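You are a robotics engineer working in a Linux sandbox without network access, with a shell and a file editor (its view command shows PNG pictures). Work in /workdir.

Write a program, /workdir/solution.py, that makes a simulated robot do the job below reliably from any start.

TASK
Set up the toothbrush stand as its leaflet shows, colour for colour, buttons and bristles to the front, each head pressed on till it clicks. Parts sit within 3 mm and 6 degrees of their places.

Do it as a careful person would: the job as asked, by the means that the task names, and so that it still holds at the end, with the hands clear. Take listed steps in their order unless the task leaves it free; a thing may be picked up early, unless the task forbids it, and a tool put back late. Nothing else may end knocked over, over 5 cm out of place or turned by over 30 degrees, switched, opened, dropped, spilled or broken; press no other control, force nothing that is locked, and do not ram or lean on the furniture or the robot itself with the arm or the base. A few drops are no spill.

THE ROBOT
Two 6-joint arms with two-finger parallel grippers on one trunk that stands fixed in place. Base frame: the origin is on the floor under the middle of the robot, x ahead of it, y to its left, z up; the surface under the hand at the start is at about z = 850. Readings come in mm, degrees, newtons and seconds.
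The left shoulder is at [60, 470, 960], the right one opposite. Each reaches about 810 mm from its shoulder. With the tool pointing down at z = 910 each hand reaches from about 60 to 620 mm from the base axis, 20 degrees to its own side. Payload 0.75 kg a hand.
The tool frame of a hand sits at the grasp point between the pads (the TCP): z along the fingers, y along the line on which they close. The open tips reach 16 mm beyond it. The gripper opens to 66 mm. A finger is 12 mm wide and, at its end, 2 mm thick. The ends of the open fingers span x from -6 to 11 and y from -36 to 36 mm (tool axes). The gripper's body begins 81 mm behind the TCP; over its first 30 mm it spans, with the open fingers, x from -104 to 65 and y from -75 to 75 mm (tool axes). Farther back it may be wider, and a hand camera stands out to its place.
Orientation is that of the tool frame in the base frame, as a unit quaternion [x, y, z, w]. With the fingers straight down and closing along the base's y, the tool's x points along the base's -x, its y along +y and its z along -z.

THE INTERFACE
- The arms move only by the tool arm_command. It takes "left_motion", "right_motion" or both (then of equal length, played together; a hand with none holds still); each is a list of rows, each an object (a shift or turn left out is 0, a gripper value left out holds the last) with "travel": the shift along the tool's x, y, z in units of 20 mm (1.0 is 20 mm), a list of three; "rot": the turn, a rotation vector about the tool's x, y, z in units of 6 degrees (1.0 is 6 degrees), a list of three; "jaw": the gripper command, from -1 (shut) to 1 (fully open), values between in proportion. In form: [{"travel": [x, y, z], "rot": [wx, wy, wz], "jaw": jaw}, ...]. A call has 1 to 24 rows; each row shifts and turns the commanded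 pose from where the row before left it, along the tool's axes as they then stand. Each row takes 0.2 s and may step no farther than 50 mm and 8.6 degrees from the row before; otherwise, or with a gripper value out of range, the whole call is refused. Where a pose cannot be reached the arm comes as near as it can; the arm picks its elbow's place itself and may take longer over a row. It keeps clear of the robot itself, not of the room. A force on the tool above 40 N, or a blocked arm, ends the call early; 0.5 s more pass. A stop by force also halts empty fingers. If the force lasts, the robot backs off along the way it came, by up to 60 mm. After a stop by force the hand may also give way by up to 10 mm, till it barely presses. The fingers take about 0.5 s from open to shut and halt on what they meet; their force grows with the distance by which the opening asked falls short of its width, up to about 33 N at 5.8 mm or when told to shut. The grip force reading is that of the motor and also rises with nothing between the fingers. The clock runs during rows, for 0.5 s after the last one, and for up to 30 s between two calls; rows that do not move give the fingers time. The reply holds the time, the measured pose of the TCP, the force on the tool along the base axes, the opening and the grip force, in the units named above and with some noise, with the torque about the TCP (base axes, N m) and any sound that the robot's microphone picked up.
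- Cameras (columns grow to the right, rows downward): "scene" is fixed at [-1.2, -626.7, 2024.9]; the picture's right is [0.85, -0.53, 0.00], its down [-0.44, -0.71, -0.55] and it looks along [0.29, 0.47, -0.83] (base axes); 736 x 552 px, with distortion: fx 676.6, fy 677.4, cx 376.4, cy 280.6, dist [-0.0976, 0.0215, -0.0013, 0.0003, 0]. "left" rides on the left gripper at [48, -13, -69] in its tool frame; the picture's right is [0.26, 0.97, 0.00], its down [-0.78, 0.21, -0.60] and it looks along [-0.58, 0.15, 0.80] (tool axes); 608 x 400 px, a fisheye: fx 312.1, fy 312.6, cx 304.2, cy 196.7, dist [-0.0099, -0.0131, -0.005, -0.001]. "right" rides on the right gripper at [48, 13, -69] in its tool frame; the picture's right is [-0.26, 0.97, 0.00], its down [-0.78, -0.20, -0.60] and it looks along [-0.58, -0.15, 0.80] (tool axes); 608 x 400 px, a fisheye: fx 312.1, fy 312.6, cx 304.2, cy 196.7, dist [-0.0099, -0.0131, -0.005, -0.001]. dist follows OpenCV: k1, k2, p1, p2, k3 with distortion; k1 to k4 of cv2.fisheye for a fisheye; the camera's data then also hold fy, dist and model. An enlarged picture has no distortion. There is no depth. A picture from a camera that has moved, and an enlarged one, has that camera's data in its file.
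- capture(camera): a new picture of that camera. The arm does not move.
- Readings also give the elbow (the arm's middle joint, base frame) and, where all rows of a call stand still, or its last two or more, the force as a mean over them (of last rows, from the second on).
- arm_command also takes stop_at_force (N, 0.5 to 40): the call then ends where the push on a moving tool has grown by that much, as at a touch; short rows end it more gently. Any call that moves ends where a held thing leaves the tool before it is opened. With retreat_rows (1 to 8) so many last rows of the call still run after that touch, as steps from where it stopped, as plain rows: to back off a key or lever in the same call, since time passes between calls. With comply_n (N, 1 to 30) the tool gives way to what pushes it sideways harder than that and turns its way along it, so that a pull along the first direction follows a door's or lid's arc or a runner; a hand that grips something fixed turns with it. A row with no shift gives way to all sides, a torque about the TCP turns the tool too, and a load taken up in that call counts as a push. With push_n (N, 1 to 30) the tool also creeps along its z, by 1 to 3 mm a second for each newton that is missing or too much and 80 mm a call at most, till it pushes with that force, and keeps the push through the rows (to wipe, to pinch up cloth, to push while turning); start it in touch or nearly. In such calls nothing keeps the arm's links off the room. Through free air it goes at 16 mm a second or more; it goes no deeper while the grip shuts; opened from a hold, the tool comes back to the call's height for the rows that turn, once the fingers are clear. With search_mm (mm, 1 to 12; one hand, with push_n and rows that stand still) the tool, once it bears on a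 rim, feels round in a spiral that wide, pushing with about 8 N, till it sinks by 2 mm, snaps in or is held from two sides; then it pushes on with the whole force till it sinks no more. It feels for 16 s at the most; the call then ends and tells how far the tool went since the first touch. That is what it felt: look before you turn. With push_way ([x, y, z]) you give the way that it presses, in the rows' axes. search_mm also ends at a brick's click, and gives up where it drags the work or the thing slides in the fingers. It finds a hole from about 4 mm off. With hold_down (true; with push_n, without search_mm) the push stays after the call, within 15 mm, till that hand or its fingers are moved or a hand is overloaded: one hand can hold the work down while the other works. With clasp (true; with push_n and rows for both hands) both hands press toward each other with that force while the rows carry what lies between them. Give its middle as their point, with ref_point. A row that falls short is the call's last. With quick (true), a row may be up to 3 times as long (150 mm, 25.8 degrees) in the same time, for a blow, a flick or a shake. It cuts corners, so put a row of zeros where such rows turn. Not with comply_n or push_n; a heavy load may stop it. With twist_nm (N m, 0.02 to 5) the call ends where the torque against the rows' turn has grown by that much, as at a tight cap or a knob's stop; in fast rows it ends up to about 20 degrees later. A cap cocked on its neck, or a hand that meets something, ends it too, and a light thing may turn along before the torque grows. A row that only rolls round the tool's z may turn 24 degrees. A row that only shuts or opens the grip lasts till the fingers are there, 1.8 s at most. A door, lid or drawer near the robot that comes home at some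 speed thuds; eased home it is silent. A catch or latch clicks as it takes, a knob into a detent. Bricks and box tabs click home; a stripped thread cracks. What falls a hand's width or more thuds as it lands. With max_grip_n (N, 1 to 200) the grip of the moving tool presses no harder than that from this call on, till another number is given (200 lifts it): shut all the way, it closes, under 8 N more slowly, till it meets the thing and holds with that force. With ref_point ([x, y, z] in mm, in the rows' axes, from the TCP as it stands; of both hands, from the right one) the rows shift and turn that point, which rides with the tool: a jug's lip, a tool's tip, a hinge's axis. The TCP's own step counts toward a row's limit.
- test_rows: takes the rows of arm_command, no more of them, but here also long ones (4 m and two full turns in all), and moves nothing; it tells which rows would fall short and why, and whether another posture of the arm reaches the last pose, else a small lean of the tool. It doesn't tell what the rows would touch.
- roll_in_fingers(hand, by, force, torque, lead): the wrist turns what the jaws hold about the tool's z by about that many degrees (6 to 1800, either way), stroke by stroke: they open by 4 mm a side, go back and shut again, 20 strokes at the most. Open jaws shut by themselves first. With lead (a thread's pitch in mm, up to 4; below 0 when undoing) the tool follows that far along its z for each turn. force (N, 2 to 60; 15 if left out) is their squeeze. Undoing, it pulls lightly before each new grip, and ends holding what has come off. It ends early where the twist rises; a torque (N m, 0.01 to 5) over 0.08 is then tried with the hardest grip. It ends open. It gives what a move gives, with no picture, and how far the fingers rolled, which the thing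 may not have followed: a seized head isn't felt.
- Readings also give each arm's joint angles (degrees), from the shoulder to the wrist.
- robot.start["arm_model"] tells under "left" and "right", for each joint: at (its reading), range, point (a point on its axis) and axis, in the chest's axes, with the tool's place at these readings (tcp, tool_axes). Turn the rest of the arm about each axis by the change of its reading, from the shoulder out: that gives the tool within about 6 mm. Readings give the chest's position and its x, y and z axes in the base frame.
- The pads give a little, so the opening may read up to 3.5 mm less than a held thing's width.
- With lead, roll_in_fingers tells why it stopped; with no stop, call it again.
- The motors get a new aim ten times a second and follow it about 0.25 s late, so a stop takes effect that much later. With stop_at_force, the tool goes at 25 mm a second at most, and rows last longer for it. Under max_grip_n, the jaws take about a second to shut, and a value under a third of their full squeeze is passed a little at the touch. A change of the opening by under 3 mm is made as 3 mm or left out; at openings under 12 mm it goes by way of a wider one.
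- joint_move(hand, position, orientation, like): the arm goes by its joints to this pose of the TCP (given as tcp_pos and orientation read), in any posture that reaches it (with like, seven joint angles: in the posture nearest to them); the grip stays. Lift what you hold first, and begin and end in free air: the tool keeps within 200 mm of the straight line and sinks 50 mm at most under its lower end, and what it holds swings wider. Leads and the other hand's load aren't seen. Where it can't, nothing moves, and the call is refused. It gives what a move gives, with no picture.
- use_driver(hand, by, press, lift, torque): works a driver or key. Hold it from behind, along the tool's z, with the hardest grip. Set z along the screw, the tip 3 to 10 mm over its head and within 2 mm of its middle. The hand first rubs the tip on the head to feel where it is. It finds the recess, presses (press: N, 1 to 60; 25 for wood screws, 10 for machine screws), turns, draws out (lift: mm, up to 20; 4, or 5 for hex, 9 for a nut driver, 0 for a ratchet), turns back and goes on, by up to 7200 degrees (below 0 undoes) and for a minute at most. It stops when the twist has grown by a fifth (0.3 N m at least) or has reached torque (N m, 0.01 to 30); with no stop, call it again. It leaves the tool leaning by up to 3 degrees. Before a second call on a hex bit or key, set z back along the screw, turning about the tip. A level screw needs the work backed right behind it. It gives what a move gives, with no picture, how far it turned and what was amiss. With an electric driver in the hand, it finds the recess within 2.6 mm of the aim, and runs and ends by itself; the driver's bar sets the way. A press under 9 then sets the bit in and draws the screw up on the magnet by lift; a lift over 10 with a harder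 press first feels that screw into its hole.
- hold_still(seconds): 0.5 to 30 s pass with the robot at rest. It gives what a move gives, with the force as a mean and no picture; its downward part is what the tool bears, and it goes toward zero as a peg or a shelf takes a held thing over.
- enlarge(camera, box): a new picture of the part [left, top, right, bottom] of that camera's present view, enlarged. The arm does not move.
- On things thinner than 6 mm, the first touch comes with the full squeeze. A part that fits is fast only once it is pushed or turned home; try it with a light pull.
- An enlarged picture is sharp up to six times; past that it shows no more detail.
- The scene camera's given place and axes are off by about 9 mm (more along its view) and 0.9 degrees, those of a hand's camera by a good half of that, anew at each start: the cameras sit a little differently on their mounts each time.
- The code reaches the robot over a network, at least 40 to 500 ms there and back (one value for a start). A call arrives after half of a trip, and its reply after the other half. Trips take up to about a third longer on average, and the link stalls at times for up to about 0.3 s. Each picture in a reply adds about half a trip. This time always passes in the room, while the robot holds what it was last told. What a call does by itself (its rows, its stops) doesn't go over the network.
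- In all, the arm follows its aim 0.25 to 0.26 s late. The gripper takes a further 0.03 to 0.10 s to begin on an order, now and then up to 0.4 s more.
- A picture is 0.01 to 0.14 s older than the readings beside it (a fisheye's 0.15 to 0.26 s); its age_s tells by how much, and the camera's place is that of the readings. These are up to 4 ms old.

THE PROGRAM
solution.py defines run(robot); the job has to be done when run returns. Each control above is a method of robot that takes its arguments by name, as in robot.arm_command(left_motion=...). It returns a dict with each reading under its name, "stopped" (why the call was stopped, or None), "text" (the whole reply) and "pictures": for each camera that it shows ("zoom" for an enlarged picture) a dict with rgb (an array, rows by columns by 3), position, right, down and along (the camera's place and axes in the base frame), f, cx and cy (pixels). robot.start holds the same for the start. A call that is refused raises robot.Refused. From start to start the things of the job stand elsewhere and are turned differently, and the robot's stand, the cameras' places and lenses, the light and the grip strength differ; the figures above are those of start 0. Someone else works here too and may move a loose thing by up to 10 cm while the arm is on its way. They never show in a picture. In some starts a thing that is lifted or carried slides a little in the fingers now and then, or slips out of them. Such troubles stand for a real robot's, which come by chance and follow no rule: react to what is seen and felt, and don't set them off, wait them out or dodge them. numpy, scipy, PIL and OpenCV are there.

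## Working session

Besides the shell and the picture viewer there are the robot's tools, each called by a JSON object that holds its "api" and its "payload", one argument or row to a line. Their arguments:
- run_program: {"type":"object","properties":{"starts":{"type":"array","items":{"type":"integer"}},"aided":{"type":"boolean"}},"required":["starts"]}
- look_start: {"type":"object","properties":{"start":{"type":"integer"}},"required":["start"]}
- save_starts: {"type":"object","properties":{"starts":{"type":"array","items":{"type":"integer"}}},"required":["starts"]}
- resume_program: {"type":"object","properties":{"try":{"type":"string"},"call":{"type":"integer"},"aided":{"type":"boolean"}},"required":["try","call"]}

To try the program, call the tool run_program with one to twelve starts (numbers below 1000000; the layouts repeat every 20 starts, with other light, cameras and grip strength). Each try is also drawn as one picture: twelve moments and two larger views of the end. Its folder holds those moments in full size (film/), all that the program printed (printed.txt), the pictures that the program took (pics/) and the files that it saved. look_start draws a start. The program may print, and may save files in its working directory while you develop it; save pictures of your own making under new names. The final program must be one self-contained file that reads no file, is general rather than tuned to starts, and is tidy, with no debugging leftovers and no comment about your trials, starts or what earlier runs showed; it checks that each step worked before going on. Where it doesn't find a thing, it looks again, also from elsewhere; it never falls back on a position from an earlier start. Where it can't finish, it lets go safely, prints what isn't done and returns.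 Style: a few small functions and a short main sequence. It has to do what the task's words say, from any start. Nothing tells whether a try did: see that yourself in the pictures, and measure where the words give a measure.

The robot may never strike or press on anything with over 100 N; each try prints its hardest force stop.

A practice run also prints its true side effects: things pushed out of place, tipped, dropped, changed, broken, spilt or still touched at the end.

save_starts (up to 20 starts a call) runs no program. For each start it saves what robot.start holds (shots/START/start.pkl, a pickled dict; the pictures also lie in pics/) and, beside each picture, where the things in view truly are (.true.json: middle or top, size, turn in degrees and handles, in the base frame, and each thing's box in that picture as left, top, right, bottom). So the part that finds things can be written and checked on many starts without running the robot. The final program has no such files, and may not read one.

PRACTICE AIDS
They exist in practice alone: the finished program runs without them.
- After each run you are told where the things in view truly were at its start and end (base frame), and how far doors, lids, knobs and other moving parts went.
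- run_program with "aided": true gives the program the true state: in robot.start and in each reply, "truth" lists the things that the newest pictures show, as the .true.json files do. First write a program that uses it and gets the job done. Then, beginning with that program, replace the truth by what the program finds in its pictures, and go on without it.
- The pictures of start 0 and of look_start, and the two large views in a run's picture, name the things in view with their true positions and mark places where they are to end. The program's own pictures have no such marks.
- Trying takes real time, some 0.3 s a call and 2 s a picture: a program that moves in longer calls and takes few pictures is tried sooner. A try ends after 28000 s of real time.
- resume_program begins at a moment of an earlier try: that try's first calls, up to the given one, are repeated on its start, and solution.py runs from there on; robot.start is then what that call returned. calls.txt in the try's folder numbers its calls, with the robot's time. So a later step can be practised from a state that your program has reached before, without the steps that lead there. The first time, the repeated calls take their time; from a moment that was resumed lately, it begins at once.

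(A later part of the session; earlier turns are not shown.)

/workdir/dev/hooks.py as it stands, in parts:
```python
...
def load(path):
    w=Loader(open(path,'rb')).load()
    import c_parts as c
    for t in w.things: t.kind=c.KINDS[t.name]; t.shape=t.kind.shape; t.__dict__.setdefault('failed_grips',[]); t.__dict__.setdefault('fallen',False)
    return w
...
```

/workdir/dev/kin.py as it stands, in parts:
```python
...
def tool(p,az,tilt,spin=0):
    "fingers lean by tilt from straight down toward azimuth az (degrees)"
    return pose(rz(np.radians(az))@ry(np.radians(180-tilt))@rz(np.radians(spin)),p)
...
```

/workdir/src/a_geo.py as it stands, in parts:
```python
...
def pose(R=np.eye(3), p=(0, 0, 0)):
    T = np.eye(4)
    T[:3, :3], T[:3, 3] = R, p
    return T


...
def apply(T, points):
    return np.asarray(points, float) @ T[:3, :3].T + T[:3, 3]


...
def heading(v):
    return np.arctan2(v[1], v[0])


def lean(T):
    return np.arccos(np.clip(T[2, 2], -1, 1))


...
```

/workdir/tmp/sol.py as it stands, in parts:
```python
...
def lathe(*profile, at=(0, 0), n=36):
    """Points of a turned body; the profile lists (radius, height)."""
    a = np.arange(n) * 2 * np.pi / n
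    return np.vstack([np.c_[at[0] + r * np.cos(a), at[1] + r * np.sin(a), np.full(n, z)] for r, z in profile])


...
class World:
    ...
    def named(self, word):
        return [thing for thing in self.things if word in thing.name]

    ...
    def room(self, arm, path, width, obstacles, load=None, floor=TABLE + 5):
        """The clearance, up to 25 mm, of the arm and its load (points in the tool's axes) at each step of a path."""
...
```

{"api": "run_program", "payload": {
  "starts": [68,76,60,63,65,72,73,79],
  "aided": true
}}

```text
start 68: the program ran to its end; ended at 2267 s after 1330 calls; force stops 0; side effects: none; picture: runs/046_start68/film.png
truly, at the start (base frame, mm): toothbrush stand base middle [456.0, -4.0, 869.0], turned 14.0 degrees; brush holder bar middle [367.0, 305.0, 864.0], turned -89.0 degrees; white toothbrush handle middle [442.0, 297.0, 937.0], turned -64.0 degrees; blue ring middle [519.0, 230.0, 865.0], turned -89.0 degrees; bristle cover middle [431.0, -213.0, 867.0], turned -69.0 degrees; black toothbrush handle middle [443.0, 229.0, 937.0], turned -119.0 degrees; yellow ring middle [516.0, 366.0, 865.0], turned -89.0 degrees; bristle cover middle [409.0, -258.0, 867.0], turned -177.0 degrees; pink toothbrush handle middle [440.0, 365.0, 937.0], turned -79.0 degrees; green ring middle [518.0, 298.0, 865.0], turned -89.0 degrees; bristle cover middle [458.0, -307.0, 867.0], turned 120.0 degrees; rinse cup middle [535.0, -152.0, 895.0], turned 171.0 degrees; mint toothpaste tube middle [519.0, -254.0, 917.0], turned -86.0 degrees; purple floss box middle [539.0, -315.0, 879.0], turned 4.0 degrees; sonic brush head middle [358.0, -171.0, 893.0], turned -106.0 degrees; sonic brush head middle [362.0, -232.0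, 893.0], turned -71.0 degrees
truly, at the end (base frame, mm): toothbrush stand base middle [369.0, 24.0, 869.0], turned -92.0 degrees; brush holder bar middle [397.0, 23.0, 881.0], turned -93.0 degrees; white toothbrush handle middle [401.0, 88.0, 954.0], turned -93.0 degrees; blue ring middle [400.0, 88.0, 1012.0], turned -107.0 degrees; bristle cover middle [392.0, -41.0, 1083.0], turned 88.0 degrees; black toothbrush handle middle [398.0, 24.0, 954.0], turned -94.0 degrees; yellow ring middle [398.0, 24.0, 1012.0], turned -179.0 degrees; bristle cover middle [398.0, 88.0, 1083.0], turned -1.0 degrees; pink toothbrush handle middle [395.0, -41.0, 954.0], turned -92.0 degrees; green ring middle [395.0, -41.0, 1012.0], turned -27.0 degrees; bristle cover middle [395.0, 24.0, 1083.0], turned 89.0 degrees; rinse cup middle [344.0, 104.0, 912.0], turned -161.0 degrees; mint toothpaste tube middle [339.0, 27.0, 934.0], turned -92.0 degrees; purple floss box middle [337.0, -50.0, 896.0], turned -92.0 degrees; sonic brush head middle [399.0, 88.0, 1055.0], turned -93.0 degrees; sonic brush head middle [393.0, -41.0, 1055.0], turned -92.0 degrees
The stand is set up.

start 76: the program ran to its end; ended at 1862 s after 1176 calls; force stops 1, the hardest at 41 N; side effects: none; picture: runs/046_start76/film.png
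truly, at the start (base frame, mm): toothbrush stand base middle [384.0, -4.0, 869.0], turned 16.0 degrees; brush holder bar middle [318.0, 328.0, 864.0], turned -82.0 degrees; white toothbrush handle middle [393.0, 302.0, 937.0], turned -61.0 degrees; blue ring middle [473.0, 239.0, 865.0], turned -86.0 degrees; bristle cover middle [403.0, -204.0, 867.0], turned -131.0 degrees; black toothbrush handle middle [397.0, 234.0, 937.0], turned -116.0 degrees; yellow ring middle [464.0, 375.0, 865.0], turned -86.0 degrees; bristle cover middle [309.0, -359.0, 867.0], turned 61.0 degrees; pink toothbrush handle middle [388.0, 370.0, 937.0], turned -76.0 degrees; green ring middle [468.0, 307.0, 865.0], turned -86.0 degrees; bristle cover middle [472.0, -157.0, 867.0], turned -153.0 degrees; rinse cup middle [402.0, -148.0, 895.0], turned 80.0 degrees; mint toothpaste tube middle [494.0, -229.0, 917.0], turned -104.0 degrees; purple floss box middle [407.0, -339.0, 879.0], turned 91.0 degrees; sonic brush head middle [315.0, -158.0, 893.0], turned -113.0 degrees; sonic brush head middle [312.0, -219.0, 893.0], turned -78.0 degrees
truly, at the end (base frame, mm): toothbrush stand base middle [311.0, 39.0, 869.0], turned -92.0 degrees; brush holder bar middle [339.0, 38.0, 881.0], turned -92.0 degrees; white toothbrush handle middle [342.0, 102.0, 954.0], turned -91.0 degrees; blue ring middle [342.0, 102.0, 1012.0], turned -121.0 degrees; bristle cover middle [336.0, 38.0, 1083.0], turned -92.0 degrees; black toothbrush handle middle [339.0, 37.0, 954.0], turned -92.0 degrees; yellow ring middle [339.0, 38.0, 1012.0], turned 80.0 degrees; bristle cover middle [339.0, 104.0, 1083.0], turned 89.0 degrees; pink toothbrush handle middle [337.0, -27.0, 954.0], turned -91.0 degrees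; green ring middle [337.0, -27.0, 1012.0], turned -86.0 degrees; bristle cover middle [335.0, -25.0, 1083.0], turned -1.0 degrees; rinse cup middle [284.0, 118.0, 912.0], turned 98.0 degrees; mint toothpaste tube middle [282.0, 40.0, 934.0], turned -93.0 degrees; purple floss box middle [278.0, -35.0, 896.0], turned 87.0 degrees; sonic brush head middle [340.0, 102.0, 1055.0], turned -91.0 degrees; sonic brush head middle [336.0, -27.0, 1055.0], turned -93.0 degrees
The stand is set up.

start 60: the program ran to its end; ended at 670 s after 330 calls; force stops 0; side effects: none; picture: runs/046_start60/film.png
truly, at the start (base frame, mm): toothbrush stand base middle [383.0, 60.0, 869.0], turned 175.0 degrees; brush holder bar middle [320.0, 288.0, 864.0], turned -94.0 degrees; white toothbrush handle middle [393.0, 273.0, 937.0], turned -69.0 degrees; blue ring middle [464.0, 200.0, 865.0], turned -94.0 degrees; bristle cover middle [368.0, -314.0, 867.0], turned 140.0 degrees; black toothbrush handle middle [388.0, 205.0, 937.0], turned -124.0 degrees; yellow ring middle [474.0, 335.0, 865.0], turned -94.0 degrees; bristle cover middle [307.0, -368.0, 867.0], turned 18.0 degrees; pink toothbrush handle middle [398.0, 341.0, 937.0], turned -84.0 degrees; green ring middle [469.0, 267.0, 865.0], turned -94.0 degrees; bristle cover middle [359.0, -384.0, 867.0], turned 116.0 degrees; rinse cup middle [387.0, -232.0, 895.0], turned 12.0 degrees; mint toothpaste tube middle [460.0, -281.0, 917.0], turned -84.0 degrees; purple floss box middle [493.0, -336.0, 879.0], turned 89.0 degrees; sonic brush head middle [296.0, -203.0, 893.0], turned -104.0 degrees; sonic brush head middle [302.0, -264.0, 893.0], turned -69.0 degrees
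truly, at the end (base frame, mm): toothbrush stand base middle [310.0, -8.0, 869.0], turned -88.0 degrees; brush holder bar middle [338.0, -7.0, 881.0], turned -88.0 degrees; white toothbrush handle middle [393.0, 273.0, 937.0], turned -69.0 degrees; blue ring middle [464.0, 200.0, 865.0], turned -94.0 degrees; bristle cover middle [368.0, -314.0, 867.0], turned 140.0 degrees; black toothbrush handle middle [388.0, 205.0, 937.0], turned -124.0 degrees; yellow ring middle [474.0, 335.0, 865.0], turned -94.0 degrees; bristle cover middle [307.0, -368.0, 867.0], turned 18.0 degrees; pink toothbrush handle middle [316.0, 217.0, 937.0], turned 78.0 degrees; bristle cover middle [359.0, -384.0, 867.0], turned 116.0 degrees; rinse cup middle [387.0, -232.0, 895.0], turned 12.0 degrees; mint toothpaste tube middle [460.0, -281.0, 917.0], turned -84.0 degrees; purple floss box middle [493.0, -336.0, 879.0], turned 89.0 degrees; sonic brush head middle [296.0, -203.0, 893.0], turned -104.0 degrees; sonic brush head middle [302.0, -264.0, 893.0], turned -69.0 degrees; sonic brush head middle [308.0, -324.0, 893.0], turned -44.0 degrees
drops ['pink', 'ring']
Once more: the pink handle has slipped out.
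Stopped: the pink handle isn't clearly to be seen.
Not in place: cup, tube, floss, white handle, black handle, pink handle, blue ring, yellow ring, green ring, head, cover, head, cover, head, cover

start 63: the program ran to its end; ended at 1928 s after 1082 calls; force stops 0; side effects: none; picture: runs/046_start63/film.png
truly, at the start (base frame, mm): toothbrush stand base middle [438.0, -42.0, 869.0], turned 163.0 degrees; brush holder bar middle [360.0, 235.0, 864.0], turned -92.0 degrees; white toothbrush handle middle [434.0, 223.0, 937.0], turned -67.0 degrees; blue ring middle [508.0, 153.0, 865.0], turned -92.0 degrees; bristle cover middle [438.0, -272.0, 867.0], turned -90.0 degrees; black toothbrush handle middle [432.0, 155.0, 937.0], turned -122.0 degrees; yellow ring middle [512.0, 289.0, 865.0], turned -92.0 degrees; bristle cover middle [411.0, -341.0, 867.0], turned 35.0 degrees; pink toothbrush handle middle [436.0, 291.0, 937.0], turned -82.0 degrees; green ring middle [510.0, 221.0, 865.0], turned -92.0 degrees; bristle cover middle [353.0, -452.0, 867.0], turned 140.0 degrees; rinse cup middle [515.0, -288.0, 895.0], turned -49.0 degrees; mint toothpaste tube middle [522.0, -365.0, 917.0], turned -90.0 degrees; purple floss box middle [446.0, -461.0, 879.0], turned -76.0 degrees; sonic brush head middle [366.0, -271.0, 893.0], turned -110.0 degrees; sonic brush head middle [366.0, -332.0, 893.0], turned -75.0 degrees
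truly, at the end (base frame, mm): toothbrush stand base middle [355.0, -37.0, 869.0], turned -97.0 degrees; brush holder bar middle [382.0, -41.0, 881.0], turned -97.0 degrees; white toothbrush handle middle [391.0, 24.0, 954.0], turned -98.0 degrees; blue ring middle [391.0, 24.0, 1012.0], turned -120.0 degrees; bristle cover middle [372.0, -105.0, 1083.0], turned -100.0 degrees; black toothbrush handle middle [383.0, -41.0, 954.0], turned -97.0 degrees; yellow ring middle [383.0, -40.0, 1012.0], turned -7.0 degrees; bristle cover middle [380.0, -40.0, 1083.0], turned 173.0 degrees; pink toothbrush handle middle [375.0, -106.0, 954.0], turned -98.0 degrees; green ring middle [374.0, -106.0, 1012.0], turned -28.0 degrees; bristle cover middle [388.0, 25.0, 1083.0], turned -98.0 degrees; rinse cup middle [337.0, 44.0, 912.0], turned -23.0 degrees; mint toothpaste tube middle [600.0, -381.0, 866.0], turned -100.0 degrees; purple floss box middle [445.0, -461.0, 879.0], turned -76.0 degrees; sonic brush head middle [389.0, 24.0, 1055.0], turned -98.0 degrees; sonic brush head middle [373.0, -106.0, 1055.0], turned -100.0 degrees
drops ['head', 'tube']
Once more: the head has slipped out.
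Once more: the tube has slipped out.
Stopped: the tube is out of reach.
Not in place: tube, floss

start 65: the program ran to its end; ended at 1276 s after 811 calls; force stops 9, the hardest at 43 N; side effects: none; picture: runs/046_start65/film.png
truly, at the start (base frame, mm): toothbrush stand base middle [387.0, 44.0, 869.0], turned 59.0 degrees; brush holder bar middle [317.0, 349.0, 864.0], turned -96.0 degrees; white toothbrush handle middle [389.0, 331.0, 937.0], turned -71.0 degrees; blue ring middle [457.0, 255.0, 865.0], turned -96.0 degrees; bristle cover middle [405.0, -183.0, 867.0], turned -100.0 degrees; black toothbrush handle middle [382.0, 263.0, 937.0], turned -126.0 degrees; yellow ring middle [472.0, 390.0, 865.0], turned -96.0 degrees; bristle cover middle [429.0, -291.0, 867.0], turned -40.0 degrees; pink toothbrush handle middle [397.0, 398.0, 937.0], turned -86.0 degrees; green ring middle [465.0, 323.0, 865.0], turned -96.0 degrees; bristle cover middle [361.0, -355.0, 867.0], turned -59.0 degrees; rinse cup middle [507.0, -186.0, 895.0], turned 79.0 degrees; mint toothpaste tube middle [473.0, -289.0, 917.0], turned -100.0 degrees; purple floss box middle [447.0, -397.0, 879.0], turned -13.0 degrees; sonic brush head middle [335.0, -171.0, 893.0], turned -120.0 degrees; sonic brush head middle [325.0, -231.0, 893.0], turned -85.0 degrees
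truly, at the end (base frame, mm): toothbrush stand base middle [305.0, 14.0, 869.0], turned -77.0 degrees; brush holder bar middle [322.0, 361.0, 864.0], turned -99.0 degrees; white toothbrush handle middle [389.0, 331.0, 937.0], turned -71.0 degrees; blue ring middle [457.0, 255.0, 865.0], turned -96.0 degrees; bristle cover middle [405.0, -183.0, 867.0], turned -100.0 degrees; black toothbrush handle middle [382.0, 263.0, 937.0], turned -126.0 degrees; yellow ring middle [472.0, 390.0, 865.0], turned -96.0 degrees; bristle cover middle [429.0, -291.0, 867.0], turned -40.0 degrees; pink toothbrush handle middle [397.0, 398.0, 937.0], turned -86.0 degrees; green ring middle [465.0, 322.0, 865.0], turned -96.0 degrees; bristle cover middle [361.0, -355.0, 867.0], turned -59.0 degrees; rinse cup middle [507.0, -186.0, 895.0], turned 79.0 degrees; mint toothpaste tube middle [473.0, -289.0, 917.0], turned -100.0 degrees; purple floss box middle [447.0, -397.0, 879.0], turned -13.0 degrees; sonic brush head middle [335.0, -171.0, 893.0], turned -120.0 degrees; sonic brush head middle [325.0, -231.0, 893.0], turned -85.0 degrees
drops ['bar', 'ring', 'cup']
Once more: the bar has slipped out.
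Once more: the bar doesn't go in.
Stopped: the bar doesn't go in.
Not in place: bar, cup, tube, floss, white handle, black handle, pink handle, blue ring, yellow ring, green ring, head, cover, head, cover, head, cover

start 72: the program ran to its end; ended at 802 s after 479 calls; force stops 0; side effects: none; picture: runs/046_start72/film.png
truly, at the start (base frame, mm): toothbrush stand base middle [390.0, 86.0, 869.0], turned 10.0 degrees; brush holder bar middle [314.0, 315.0, 864.0], turned 92.0 degrees; white toothbrush handle middle [394.0, 330.0, 937.0], turned -62.0 degrees; blue ring middle [474.0, 266.0, 865.0], turned -87.0 degrees; bristle cover middle [409.0, -179.0, 867.0], turned 21.0 degrees; black toothbrush handle middle [398.0, 262.0, 937.0], turned -117.0 degrees; yellow ring middle [467.0, 402.0, 865.0], turned -87.0 degrees; bristle cover middle [356.0, -152.0, 867.0], turned -97.0 degrees; pink toothbrush handle middle [391.0, 398.0, 937.0], turned -77.0 degrees; green ring middle [470.0, 334.0, 865.0], turned -87.0 degrees; bristle cover middle [345.0, -373.0, 867.0], turned 28.0 degrees; rinse cup middle [472.0, -180.0, 895.0], turned -90.0 degrees; mint toothpaste tube middle [506.0, -254.0, 917.0], turned 130.0 degrees; purple floss box middle [436.0, -343.0, 879.0], turned 106.0 degrees; sonic brush head middle [316.0, -171.0, 893.0], turned -110.0 degrees; sonic brush head middle [316.0, -232.0, 893.0], turned -75.0 degrees
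truly, at the end (base frame, mm): toothbrush stand base middle [304.0, 29.0, 869.0], turned -87.0 degrees; brush holder bar middle [332.0, 30.0, 881.0], turned 93.0 degrees; white toothbrush handle middle [329.0, 96.0, 954.0], turned -88.0 degrees; blue ring middle [474.0, 266.0, 865.0], turned -87.0 degrees; bristle cover middle [409.0, -179.0, 867.0], turned 21.0 degrees; black toothbrush handle middle [332.0, 31.0, 954.0], turned -87.0 degrees; yellow ring middle [466.0, 402.0, 865.0], turned -87.0 degrees; bristle cover middle [356.0, -152.0, 867.0], turned -97.0 degrees; pink toothbrush handle middle [335.0, -35.0, 954.0], turned -88.0 degrees; green ring middle [495.0, 364.0, 865.0], turned 91.0 degrees; bristle cover middle [345.0, -373.0, 867.0], turned 28.0 degrees; rinse cup middle [472.0, -180.0, 895.0], turned -90.0 degrees; mint toothpaste tube middle [506.0, -254.0, 917.0], turned 130.0 degrees; purple floss box middle [436.0, -343.0, 879.0], turned 106.0 degrees; sonic brush head middle [316.0, -171.0, 893.0], turned -110.0 degrees; sonic brush head middle [316.0, -232.0, 893.0], turned -75.0 degrees
drops ['ring', 'cover']
Once more: the green ring has slipped out.
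Stopped: the green ring isn't clearly to be seen.
Not in place: cup, tube, floss, blue ring, yellow ring, green ring, head, cover, head, cover, head, cover

start 73: the program ran to its end; ended at 1411 s after 741 calls; force stops 8, the hardest at 41 N; side effects: teeth tray a tipped; teeth tray a is still touched; picture: runs/046_start73/film.png
truly, at the start (base frame, mm): toothbrush stand base middle [429.0, -37.0, 869.0], turned -27.0 degrees; brush holder bar middle [364.0, 283.0, 864.0], turned -92.0 degrees; white toothbrush handle middle [437.0, 270.0, 937.0], turned -67.0 degrees; blue ring middle [510.0, 199.0, 865.0], turned -92.0 degrees; bristle cover middle [477.0, -227.0, 867.0], turned -97.0 degrees; black toothbrush handle middle [434.0, 202.0, 937.0], turned -122.0 degrees; yellow ring middle [516.0, 335.0, 865.0], turned -92.0 degrees; bristle cover middle [477.0, -290.0, 867.0], turned 134.0 degrees; pink toothbrush handle middle [440.0, 338.0, 937.0], turned -82.0 degrees; green ring middle [513.0, 267.0, 865.0], turned -92.0 degrees; bristle cover middle [458.0, -395.0, 867.0], turned -98.0 degrees; rinse cup middle [550.0, -250.0, 895.0], turned 174.0 degrees; mint toothpaste tube middle [527.0, -388.0, 917.0], turned -38.0 degrees; purple floss box middle [422.0, -340.0, 879.0], turned -21.0 degrees; sonic brush head middle [373.0, -222.0, 893.0], turned -113.0 degrees; sonic brush head middle [370.0, -283.0, 893.0], turned -78.0 degrees
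truly, at the end (base frame, mm): toothbrush stand base middle [364.0, -14.0, 869.0], turned -93.0 degrees; brush holder bar middle [392.0, -16.0, 881.0], turned -94.0 degrees; white toothbrush handle middle [396.0, 49.0, 954.0], turned -94.0 degrees; blue ring middle [354.0, 587.0, 1257.0], turned -3.0 degrees; bristle cover middle [477.0, -227.0, 867.0], turned -97.0 degrees; black toothbrush handle middle [211.0, 422.0, 1154.0], turned 128.0 degrees; yellow ring middle [254.0, 599.0, 1166.0], turned -9.0 degrees; bristle cover middle [477.0, -290.0, 867.0], turned 134.0 degrees; pink toothbrush handle middle [389.0, -81.0, 954.0], turned -94.0 degrees; green ring middle [304.0, 593.0, 1211.0], turned -4.0 degrees; bristle cover middle [458.0, -395.0, 867.0], turned -98.0 degrees; rinse cup middle [550.0, -250.0, 895.0], turned 174.0 degrees; mint toothpaste tube middle [527.0, -388.0, 917.0], turned -38.0 degrees; purple floss box middle [422.0, -340.0, 879.0], turned -21.0 degrees; sonic brush head middle [373.0, -222.0, 893.0], turned -113.0 degrees; sonic brush head middle [370.0, -283.0, 893.0], turned -78.0 degrees
drops ['black', 'head']
Once more: the black handle has slipped out.
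Once more: the black handle doesn't go in.
Stopped: the black handle has slipped out.
Not in place: cup, tube, floss, black handle, blue ring, yellow ring, green ring, head, cover, head, cover, head, cover

start 79: the program ran to its end; ended at 2705 s after 1836 calls; force stops 51, the hardest at 43 N; side effects: none; picture: runs/046_start79/film.png
truly, at the start (base frame, mm): toothbrush stand base middle [443.0, 54.0, 869.0], turned 81.0 degrees; brush holder bar middle [361.0, 336.0, 864.0], turned -89.0 degrees; white toothbrush handle middle [435.0, 328.0, 937.0], turned -64.0 degrees; blue ring middle [513.0, 262.0, 865.0], turned -89.0 degrees; bristle cover middle [406.0, -243.0, 867.0], turned 88.0 degrees; black toothbrush handle middle [437.0, 260.0, 937.0], turned -119.0 degrees; bristle cover middle [495.0, -359.0, 867.0], turned 81.0 degrees; pink toothbrush handle middle [434.0, 396.0, 937.0], turned -79.0 degrees; bristle cover middle [378.0, -339.0, 867.0], turned 10.0 degrees; rinse cup middle [522.0, -180.0, 895.0], turned -90.0 degrees; mint toothpaste tube middle [438.0, -362.0, 917.0], turned -7.0 degrees; purple floss box middle [546.0, -352.0, 879.0], turned 24.0 degrees; sonic brush head middle [366.0, -171.0, 893.0], turned -110.0 degrees; sonic brush head middle [366.0, -232.0, 893.0], turned -75.0 degrees; sonic brush head middle [367.0, -293.0, 893.0], turned -50.0 degrees; brush head tray middle [450.0, -260.0, 860.0], turned -90.0 degrees
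truly, at the end (base frame, mm): toothbrush stand base middle [346.0, 27.0, 869.0], turned -88.0 degrees; brush holder bar middle [374.0, 28.0, 881.0], turned -88.0 degrees; white toothbrush handle middle [370.0, 372.0, 873.0], turned 83.0 degrees; blue ring middle [543.0, 226.0, 865.0], turned -96.0 degrees; bristle cover middle [406.0, -243.0, 867.0], turned 88.0 degrees; black toothbrush handle middle [467.0, 234.0, 937.0], turned -126.0 degrees; yellow ring middle [557.0, 361.0, 865.0], turned -96.0 degrees; bristle cover middle [495.0, -359.0, 867.0], turned 81.0 degrees; pink toothbrush handle middle [376.0, -37.0, 954.0], turned -88.0 degrees; green ring middle [550.0, 294.0, 865.0], turned -96.0 degrees; bristle cover middle [378.0, -339.0, 867.0], turned 10.0 degrees; rinse cup middle [522.0, -180.0, 895.0], turned -90.0 degrees; mint toothpaste tube middle [438.0, -362.0, 917.0], turned -7.0 degrees; purple floss box middle [546.0, -352.0, 879.0], turned 24.0 degrees; sonic brush head middle [366.0, -171.0, 893.0], turned -110.0 degrees; sonic brush head middle [366.0, -232.0, 893.0], turned -75.0 degrees
drops ['white', 'floss']
Once more: the white handle has slipped out.
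Once more: the white handle doesn't go in.
Once more: the white handle doesn't go in.
Once more: the white handle doesn't go in.
Stopped: the white handle doesn't go in.
Not in place: cup, tube, floss, white handle, black handle, blue ring, yellow ring, green ring, head, cover, head, cover, head, cover
```

```bash
cd /workdir; f() { awk "/$2/{f=1} f" runs/046_start$1/log.txt | grep -E "$3" | cut -c1-${5:-175} | head -${4:-14}; echo; }; grep -B4 -A3 "!! arm_command stopped" runs/046_start76/log.txt | grep -v "view\|turn" | tail -9 | cut -c1-150; echo; f 79 DROP "MOVED|plan|grip|held|!!|AGAIN|rel|down|spy" 14; f 73 DROP "MOVED|plan|grip|held|!!|AGAIN|rel|down|spy" 14; f 65 DROP "MOVED|plan|grip|held|!!|AGAIN|rel|down|spy" 14
```

```text
[981]   go [ 469. -150.  902.] miss [ 4.8 -1.8 15.4] dq [-0.39 -1.54 -0.22 -0.37 -0.06 -0.17] F [ 7.  2. 23.] w 33.2 
[982]   go [ 469. -150.  902.] miss [ 3.5 -2.4 15.2] dq [-0.36 -1.55 -0.16 -0.3   0.26 -0.1 ] F [ 6. -1. 23.] w 33.0 
[983]   spy cup [397, -149, 895] y80 t0 d4
[984] !! arm_command stopped in row 8 (right hand): the force on the tool passed its limit at 41 N (the readings are from after the stop); the command
[985] rest [ 0.1 -0.1  0.5]
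[985]   go [ 473. -159.  882.] miss [ 4.4  5.1 31.4] dq [ 0.11 -2.52 -1.73 -0.19  1.01 -0.24] F [ 0.  1. -1.] w 34.5 
[986]   go [ 473. -159.  882.] miss [ 1.1 -0.   2.5] dq [-0.11 -0.26 -0.08  0.05 -0.07 -0.04] F [1. 0. 2.] w 34.5 

[478]   spy white [331, 377, 872] y83 t88 d132
[481] MOVED white handle True [275.3 381.  870.1] [ 1.  -0.1 -0. ]
[484] plan white handle left 1.5 (((0, 80, 60, 7.0, 0), (1, 80, 60, 7.0, 0)), 0)
[495] grip 26.6 27.8
[497]   spy white [332, 377, 907] y83 t88 d35
[497] held [-0.4  0.3  0.3  0.1  0.1 -0.2]
[502]   spy white [369, 382, 952] y121 t178 d58
[522] !! arm_command stopped in row 3 (left hand): the force on the tool passed its limit at 40 N (the readings are from after the stop); the commanded pose is now the measure
[536]   spy white [356, 387, 937] y122 t171 d20
[537] rel [  3.1  -3.2  28.1  -2.1 -10.5  -0.5]
[551] !! arm_command stopped in row 3 (left hand): the force on the tool passed its limit at 40 N (the readings are from after the stop); the commanded pose is now the measure
[567] AGAIN
[570]   spy white [370, 384, 952] y124 t177 d21
[575]   spy white [368, 384, 937] y123 t177 d15

[349]   spy black [351, 279, 869] y-17 t90 d132
[358] MOVED black handle True [368.2 328.  865. ] [-0.3 -1.   0. ]
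[360] plan black handle left 0.9 (((0, 62, 55, 7.0, 0), (1, 62, 55, 7.0, 0)), 0)
[367] grip 26.7 27.8
[369]   spy black [351, 280, 904] y-17 t90 d35
[369] held [-0.8 -1.4  1.1 -0.3  0.6  0.1]
[374]   spy black [368, 204, 951] y130 t179 d91
[389] !! arm_command stopped in row 4 (left hand): the force on the tool passed its limit at 40 N (the readings are from after the stop); the commanded pose is now the measure
[410]   spy black [355, 214, 937] y127 t171 d22
[411] rel [-0.7 -0.5 30.6 -4.4 -7.5  1.7]
[420] !! arm_command stopped in row 3 (left hand): the force on the tool passed its limit at 40 N (the readings are from after the stop); the commanded pose is now the measure
[435] AGAIN
[438]   spy black [365, 205, 953] y124 t179 d21
[467]   spy black [358, 210, 937] y124 t176 d18

[264]   spy bar [313, 359, 864] y-99 t0 d11
[264] MOVED bar True [303.6 360.4 854.7] [-0. -0.  1.]
[267] plan bar left 2.6 (((0, 13, 50, 12, 0), (1, 13, 50, 12, 0)), 0)
[274] grip 43.1 44
[276]   spy bar [315, 360, 899] y-99 t0 d35
[276] held [ 0.1  0.3 -0.  -0.2  0.3 -0.4]
[281]   spy bar [343, 20, 911] y-82 t0 d341
[287]   spy bar [340, 22, 895] y-82 t1 d16
[288] rel [ 2.9  2.2 13.4  0.4 -0.5  0.1]
[297] AGAIN
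[300]   spy bar [343, 20, 910] y-82 t2 d15
[309]   spy bar [338, 23, 891] y-82 t1 d21
[310] rel [ 2.   1.   9.1  0.2 -0.4  0.3]
[317] AGAIN
```

```bash
cd /workdir; grep -E "^\[(97[0-9]|98[0-3])\]" runs/046_start76/log.txt | grep -v "view" | cut -c1-150 | head -12; cat > tmp/c1.py <<'EOF'
import os; os.environ['OMP_NUM_THREADS']=os.environ['OPENBLAS_NUM_THREADS']='1'
import sys,glob; sys.path[:0]=['/workdir/dev']
from hooks import *
from k_main import *
w=load('/workdir/runs/046_start76/st/v983.pkl'); arm=w.right; cup=w.named('cup')[0]
print('cup',cup.pose[:3,3],'tool',arm.tool.pose[:3,3],'az',heading(arm.tool.pose[:,2])/DEG,'tilt',180-lean(arm.tool.pose)/DEG)
print('room',w.room(arm,[arm.q],arm.width,[(cup.shape,cup.pose)]))
rim=apply(inv(arm.tool.pose)@cup.pose,lathe((28,80),n=16)); print(rim.round().tolist())
EOF
python tmp/c1.py; ls runs/046_start76/film | head -20 | xargs; n=$(grep -E "^\[983\] view" runs/046_start76/log.txt | awk '{print $3}'); grep -E "view" runs/046_start65/log.txt | awk -F'[][]' '$2>262 && $2<289' | awk '{print $1,$3}' | xargs; grep "^\[26[0-9]\] view" runs/046_start65/log.txt | grep -oE "^\[[0-9]+\]|\??bar [^ ]*" | xargs
```

```text
[971]   go [ 391. -213.  982.] miss [-0.6 -3.5 -2.7] dq [-0.09 -0.01  0.38 -0.6   0.36  0.41] F [-0.  0.  3.] w 34.5 
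[972] plan cover right 6.5 (((0, 17, 25, 9, 0), (1, 17, 25, 9, 180)), 180)
[975]   go [ 466. -141.  923.] miss [ 2.5 -5.   3.9] dq [-0.66 -0.48  0.07  0.21  0.32 -1.22] F [-4. -6.  2.] w 34.5 
[977]   go [ 469. -150.  902.] miss [ 6.8 -0.2 16. ] dq [-0.41 -1.19 -1.01 -0.45  0.   -0.71] F [10.  7. 17.] w 33.5 
[978]   go [ 469. -150.  902.] miss [ 6.6 -0.6 15.8] dq [-0.39 -1.53 -0.34 -0.52 -0.54 -0.5 ] F [10.  6. 19.] w 33.5 
[979]   go [ 469. -150.  902.] miss [ 6.1 -1.  16. ] dq [-0.38 -1.71 -0.05 -0.52 -0.63 -0.45] F [10.  8. 20.] w 33.2 
[980]   go [ 469. -150.  902.] miss [ 5.4 -1.9 15.8] dq [-0.42 -1.62 -0.14 -0.46 -0.23 -0.31] F [ 6. -0. 20.] w 33.0 
[981]   go [ 469. -150.  902.] miss [ 4.8 -1.8 15.4] dq [-0.39 -1.54 -0.22 -0.37 -0.06 -0.17] F [ 7.  2. 23.] w 33.2 
[982]   go [ 469. -150.  902.] miss [ 3.5 -2.4 15.2] dq [-0.36 -1.55 -0.16 -0.3   0.26 -0.1 ] F [ 6. -1. 23.] w 33.0 
[983]   spy cup [397, -149, 895] y80 t0 d4
cup [ 406.6 -146.1  854.6] tool [ 475.3 -146.6  915.8] az -60.76924086018913 tilt 24.813409381823732
room [-0.1]
[[-4.0, -73.0, -21.0], [-6.0, -63.0, -20.0], [-5.0, -52.0, -20.0], [0.0, -43.0, -22.0], [8.0, -36.0, -26.0], [18.0, -33.0, -30.0], [28.0, -35.0, -34.0], [36.0, -40.0, -39.0], [42.0, -49.0, -42.0], [45.0, -59.0, -43.0], [43.0, -70.0, -43.0], [38.0, -80.0, -40.0], [30.0, -86.0, -37.0], [21.0, -89.0, -33.0], [11.0, -88.0, -28.0], [2.0, -82.0, -24.0]]
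00_0s.png 01_66s.png 02_122s.png 03_175s.png 04_272s.png 05_429s.png 06_666s.png 07_866s.png 08_1069s.png 09_1253s.png 10_1544s.png 11_1862s.png
[264] 62 [264] 63 [267] 64 [270] 65 [272] 66 [276] 67 [281] 68 [282] 69 [287] 70 [288] 71
[264] bar .31/.30/s.7/z1 [264] ?bar .99/.62/s1.0/z1 ?bar .69/.47/s1.0/z1 ?bar .68/.42/s1.0/z1 ?bar .36/.63/s.6/z1 ?bar .99/.61/s1.0/z6 ?bar .99/.74/s1.0/z5 ?bar .24/.64/s1.0/z4 ?bar .98/.74/s1.0/z5 [267] bar .95/.63/s.9/z1
```

```bash
cd /workdir; wc -l src/*.py; cat solution.py; ls runs | tail -5; cat dev/build.py
```

```text
  103 src/a_geo.py
  122 src/b_solid.py
   96 src/c_parts.py
  264 src/d_see.py
   99 src/e_arm.py
  357 src/f_world.py
  149 src/g_plan.py
   89 src/h_survey.py
  100 src/i_base.py
  376 src/j_pick.py
  169 src/k_main.py
 1924 total
import os; os.environ['OMP_NUM_THREADS']=os.environ['OPENBLAS_NUM_THREADS']='1'
import sys; sys.path[:0]=['/workdir/dev','/workdir/src']
import hooks,traceback,k_main,drops
def run(robot):
    drops.arm_for(robot,[['pink','ring'],['black','head'],['head','tube'],['bar','ring','cup'],['ring','cover'],['white','floss']],[(282.5,-54.6),(282.7,-55.9),(271.9,-97.2)])
    try: k_main.run(hooks.Rec(robot))
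    except Exception as e:
        note('FAIL',traceback.format_exc()); print('FAIL',repr(e))
046_start68
046_start72
046_start73
046_start76
046_start79
"joins the sources into one file"
import glob,re,sys
HEAD=open('/workdir/src/_head.txt').read()
out=HEAD
for f in sorted(glob.glob('/workdir/src/[a-z]_*.py')):
    s=''.join(l for l in open(f) if not l.rstrip().endswith('# DEV')).strip('\n')
    out+=('\n\n\n' if not f.endswith('a_geo.py') else '')+s
out=re.sub(r'\n{4,}','\n\n\n',out)+'\n'
assert 'note(' not in out.replace('self.note(','').replace('def note(','')
compile(out,'x','exec'); open(sys.argv[1],'w').write(out); print(len(out.splitlines()),'lines')
```

```bash
cd /workdir; cat src/g_plan.py
```

```text
from f_world import *  # DEV

# ---------------------------------------------------------------- keeping clear

def balls(low, high, radius):
    """Balls (x, y, z, r) that fill a box."""
    ticks = [np.linspace(a + radius - 2, b - radius + 2, int((b - a - 2 * radius + 4) / radius / 1.4) + 2) for a, b in zip(low, high)]
    return np.array([(*p, radius) for p in itertools.product(*ticks)])


def finger_balls(side):
    ends = np.vstack([finger(side, False), finger(side, True)[4:]]).reshape(-1, 4, 3)
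    corners = np.vstack([np.linspace(a, b, int((a[0, 2] - b[0, 2]) / 5) + 1, endpoint=False) for a, b in zip(ends, ends[1:])])
    points = np.concatenate([corners, (corners + corners[:, [1, 3, 0, 2]]) / 2], 1).reshape(-1, 3)
    return np.c_[points, np.zeros(len(points))]


FINGERS = finger_balls(1), finger_balls(-1)
GRIPPER = np.vstack([balls(*box) for box in BOXES])
RIM = TABLE + 12  # all but the fingers stays above the rims of the trays
SIGHT = np.array([-np.sin(15 * DEG), 0, np.cos(15 * DEG)])  # the way past the fingers from a hand's camera


class Stuck(Exception):
    """Something can't be done."""


class Lost(Stuck):
    """A part isn't where it was thought to be."""


class World:
    """The arms, the things around them, and ways between them."""

    def __init__(self, robot):
        names = ["base"] + [name for name in KINDS if name not in ("base", "head", "cover")] + ["head", "cover"] * 3
        self.robot, self.belief, self.fixtures = robot, Belief(len(names) + 7), []
        self.left, self.right = Arm(robot, "left", self.belief), Arm(robot, "right", self.belief)
        self.things = [Thing(self.belief, name, KINDS[name]) for name in names]
        self.base, self.probe = self.things[0], Frame(self.belief)

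    def named(self, word):
        return [thing for thing in self.things if word in thing.name]

    def other(self, arm):
        return self.right if arm is self.left else self.left

    def obstacles(self, skip):
        hands = [part for arm in (self.left, self.right) if arm not in skip for part in arm.parts()]
        return self.fixtures + hands + [(t.shape, t.pose) for t in self.things if t.known and t not in skip]

    def room(self, arm, path, width, obstacles, load=None, floor=TABLE + 5):
        """The clearance, up to 25 mm, of the arm and its load (points in the tool's axes) at each step of a path."""
        hand = np.vstack([f + (0, side * width / 2, 0, 0) for f, side in zip(FINGERS, (1, -1))] + [GRIPPER])
        if load is not None:
            hand = np.vstack([hand, np.c_[load, np.zeros(len(load))]])
        points = []
        for q in path:
            T, joints, _ = linkage(arm.shoulder, q + arm.chain.errors)
            points.append(np.vstack([apply(T @ arm.tool.local, hand[:, :3]), np.linspace(joints[3], joints[2], 7)]))
        points, radii = np.array(points), np.r_[hand[:, 3], 45, 50, np.full(5, 38)]
        gaps = np.minimum(points[..., 2] - np.where(radii > 0, RIM + radii, floor), 25)
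        for shape, T in obstacles:
            local = apply(inv(T), points)
            near = (np.abs(local - shape.middle) - (shape.high - shape.middle)).max(2) - radii < 25
            if near.any():
                gaps[near] = np.minimum(gaps[near], shape.distance(local[near]) - radii[np.nonzero(near)[1]])
        return gaps.min(1)

    def route(self, arm, goal):
        """Corners of a clear way to the joint angles goal, if any: straight if that will do, else aside and over."""
        load = apply(arm.held.local, arm.held.shape.paint[0]) if arm.held else None
        obstacles, ends = self.obstacles([arm, arm.held]), [arm.truly(q) for q in (arm.q, goal)]
        first, last = self.room(arm, [arm.q, goal], arm.width, obstacles, load, TABLE)
        lowest, best = min(T[2, 3] for T in ends), (-12, None)

        def via(T, aside, top):
            home = arm.shoulder[:2] - T[:2, 3]
            d = (0 * home, -50 * T[:2, 2], (-70, 0), -110 * T[:2, 2], (-130, 0), 130 * home / norm(home))[aside]
            tries = (arm.reach(shift(*d, z) @ T) for z in np.arange(max(top - T[2, 3], 0), -1, -20))
            return next(([q] for q in tries if q is not None), [])

        for out, back, rise in sorted(itertools.product(range(6), range(6), (0, 40, 90, 150, 220, 290)), key=lambda c: np.dot(c, (40, 40, 1))):
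            corners = [arm.q, *via(ends[0], out, lowest + rise), *via(ends[1], back, lowest + rise), goal]
            path = np.vstack([np.linspace(a, b, int(np.abs(a - b).max() / (2 * DEG)) + 2) for a, b in zip(corners, corners[1:])])
            run = np.cumsum(np.r_[0, norm(np.diff([arm.place(q)[:3, 3] for q in path], axis=0))])
            needed = np.minimum(20, np.minimum(first + 0.15 * run, last + 0.15 * (run[-1] - run)))
            spare = (self.room(arm, path, arm.width, obstacles, load, TABLE) - needed).min()
            if spare > best[0]:
                best = spare, [b for a, b in zip(corners, corners[1:]) if np.abs(a - b).max() > 0.2 * DEG or b is goal]
            if spare > -2:
                break
        self.spare = best[0]  # DEV
        return best[1]

    def visit(self, arm, poses):
        """Go to the first of the poses to which there is a clear way; false if there is none."""
        corners = next(filter(None, (self.route(arm, arm.joints(T)) for T in itertools.islice(poses, 12))), None)
        if corners and not arm.follow(arm.sweep(corners)):
            raise Stuck(f"the {arm.hand} arm was stopped on its way")
        return bool(corners)

    def move(self, arm, T):
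        if not self.visit(arm, [T]):
            raise Stuck(f"the {arm.hand} arm has no clear way")

    def park(self, arm):
        T = aimed((260, 490 * arm.side, 1190), 0, 10 * DEG)
        if arm.miss(T) > 40:
            self.move(arm, T)
        if np.abs(arm.bias).max() > 1.6 * DEG:
            arm.rest()

    def viewpoints(self, arm, point, distance, azimuth, tilt, skip=()):
        """Clear poses from which the camera sees a point, the nearest to a wanted direction first."""
        obstacles = self.obstacles([arm, arm.held])
        turns = itertools.product(np.arange(-90, 91, 15), np.arange(-60, 61, 10), (1, 1.25, 1.5))
        for a, t, far in sorted(turns, key=lambda c: np.hypot(c[0] / 2, c[1]) + 60 * c[2]):
            T = aimed((0, 0, 0), azimuth + a * DEG, tilt + t * DEG)
            T[:3, 3] = point - apply(T, arm.mount[:3, 3] + far * distance * SIGHT)
            q, eye = arm.reach(T), apply(T, arm.mount[:3, 3])
            if q is None or strain(q) > 1 or self.room(arm, [q], arm.width, obstacles)[0] < 20:
                continue
            if not any(shape.hides(apply(inv(S), [point]), apply(inv(S), eye), 3)[0] for shape, S in self.obstacles([arm, *skip])):
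                yield T

    def view(self, arm, around=None, radius=0):
        """A picture from a hand's camera: all that it sees, or enlarged around a point."""
        if around is None:
            return View(self, arm, self.robot.capture(camera=arm.hand)["pictures"][arm.hand])
        at, lens = apply(inv(arm.camera.pose), around), arm.lens
        half = np.clip(lens.focal[0] * radius / norm(at), 45, 190)
        middle = lens.project(at).clip(half, lens.size - 1 - half)
        box = np.r_[middle - half, middle + half].round().astype(int).tolist()
        return View(self, arm, self.robot.enlarge(camera=arm.hand, box=box)["pictures"]["zoom"])

    def look(self, arm, around=None, radius=0):
        """Take a picture and follow all things in it; view.seen tells which are there and which are not."""
        view = self.view(arm, around, radius)
        note("shot", self)  # DEV
        view.seen = {t: view.track(t) for t in sorted(self.things, key=lambda t: -t.shape.radius) if t.known}
        note("view", view)  # DEV
        return view


def strain(q):
    """How awkward a posture is: 0 at ease, over 1 near a limit or a singular wrist."""
    elbow, roll, pitch = q[2:5] / DEG
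    return max((45 - elbow) / 18, (35 - pitch) / 18, (pitch - 100) / 17, (abs(roll) - 100) / 45, 0)
```

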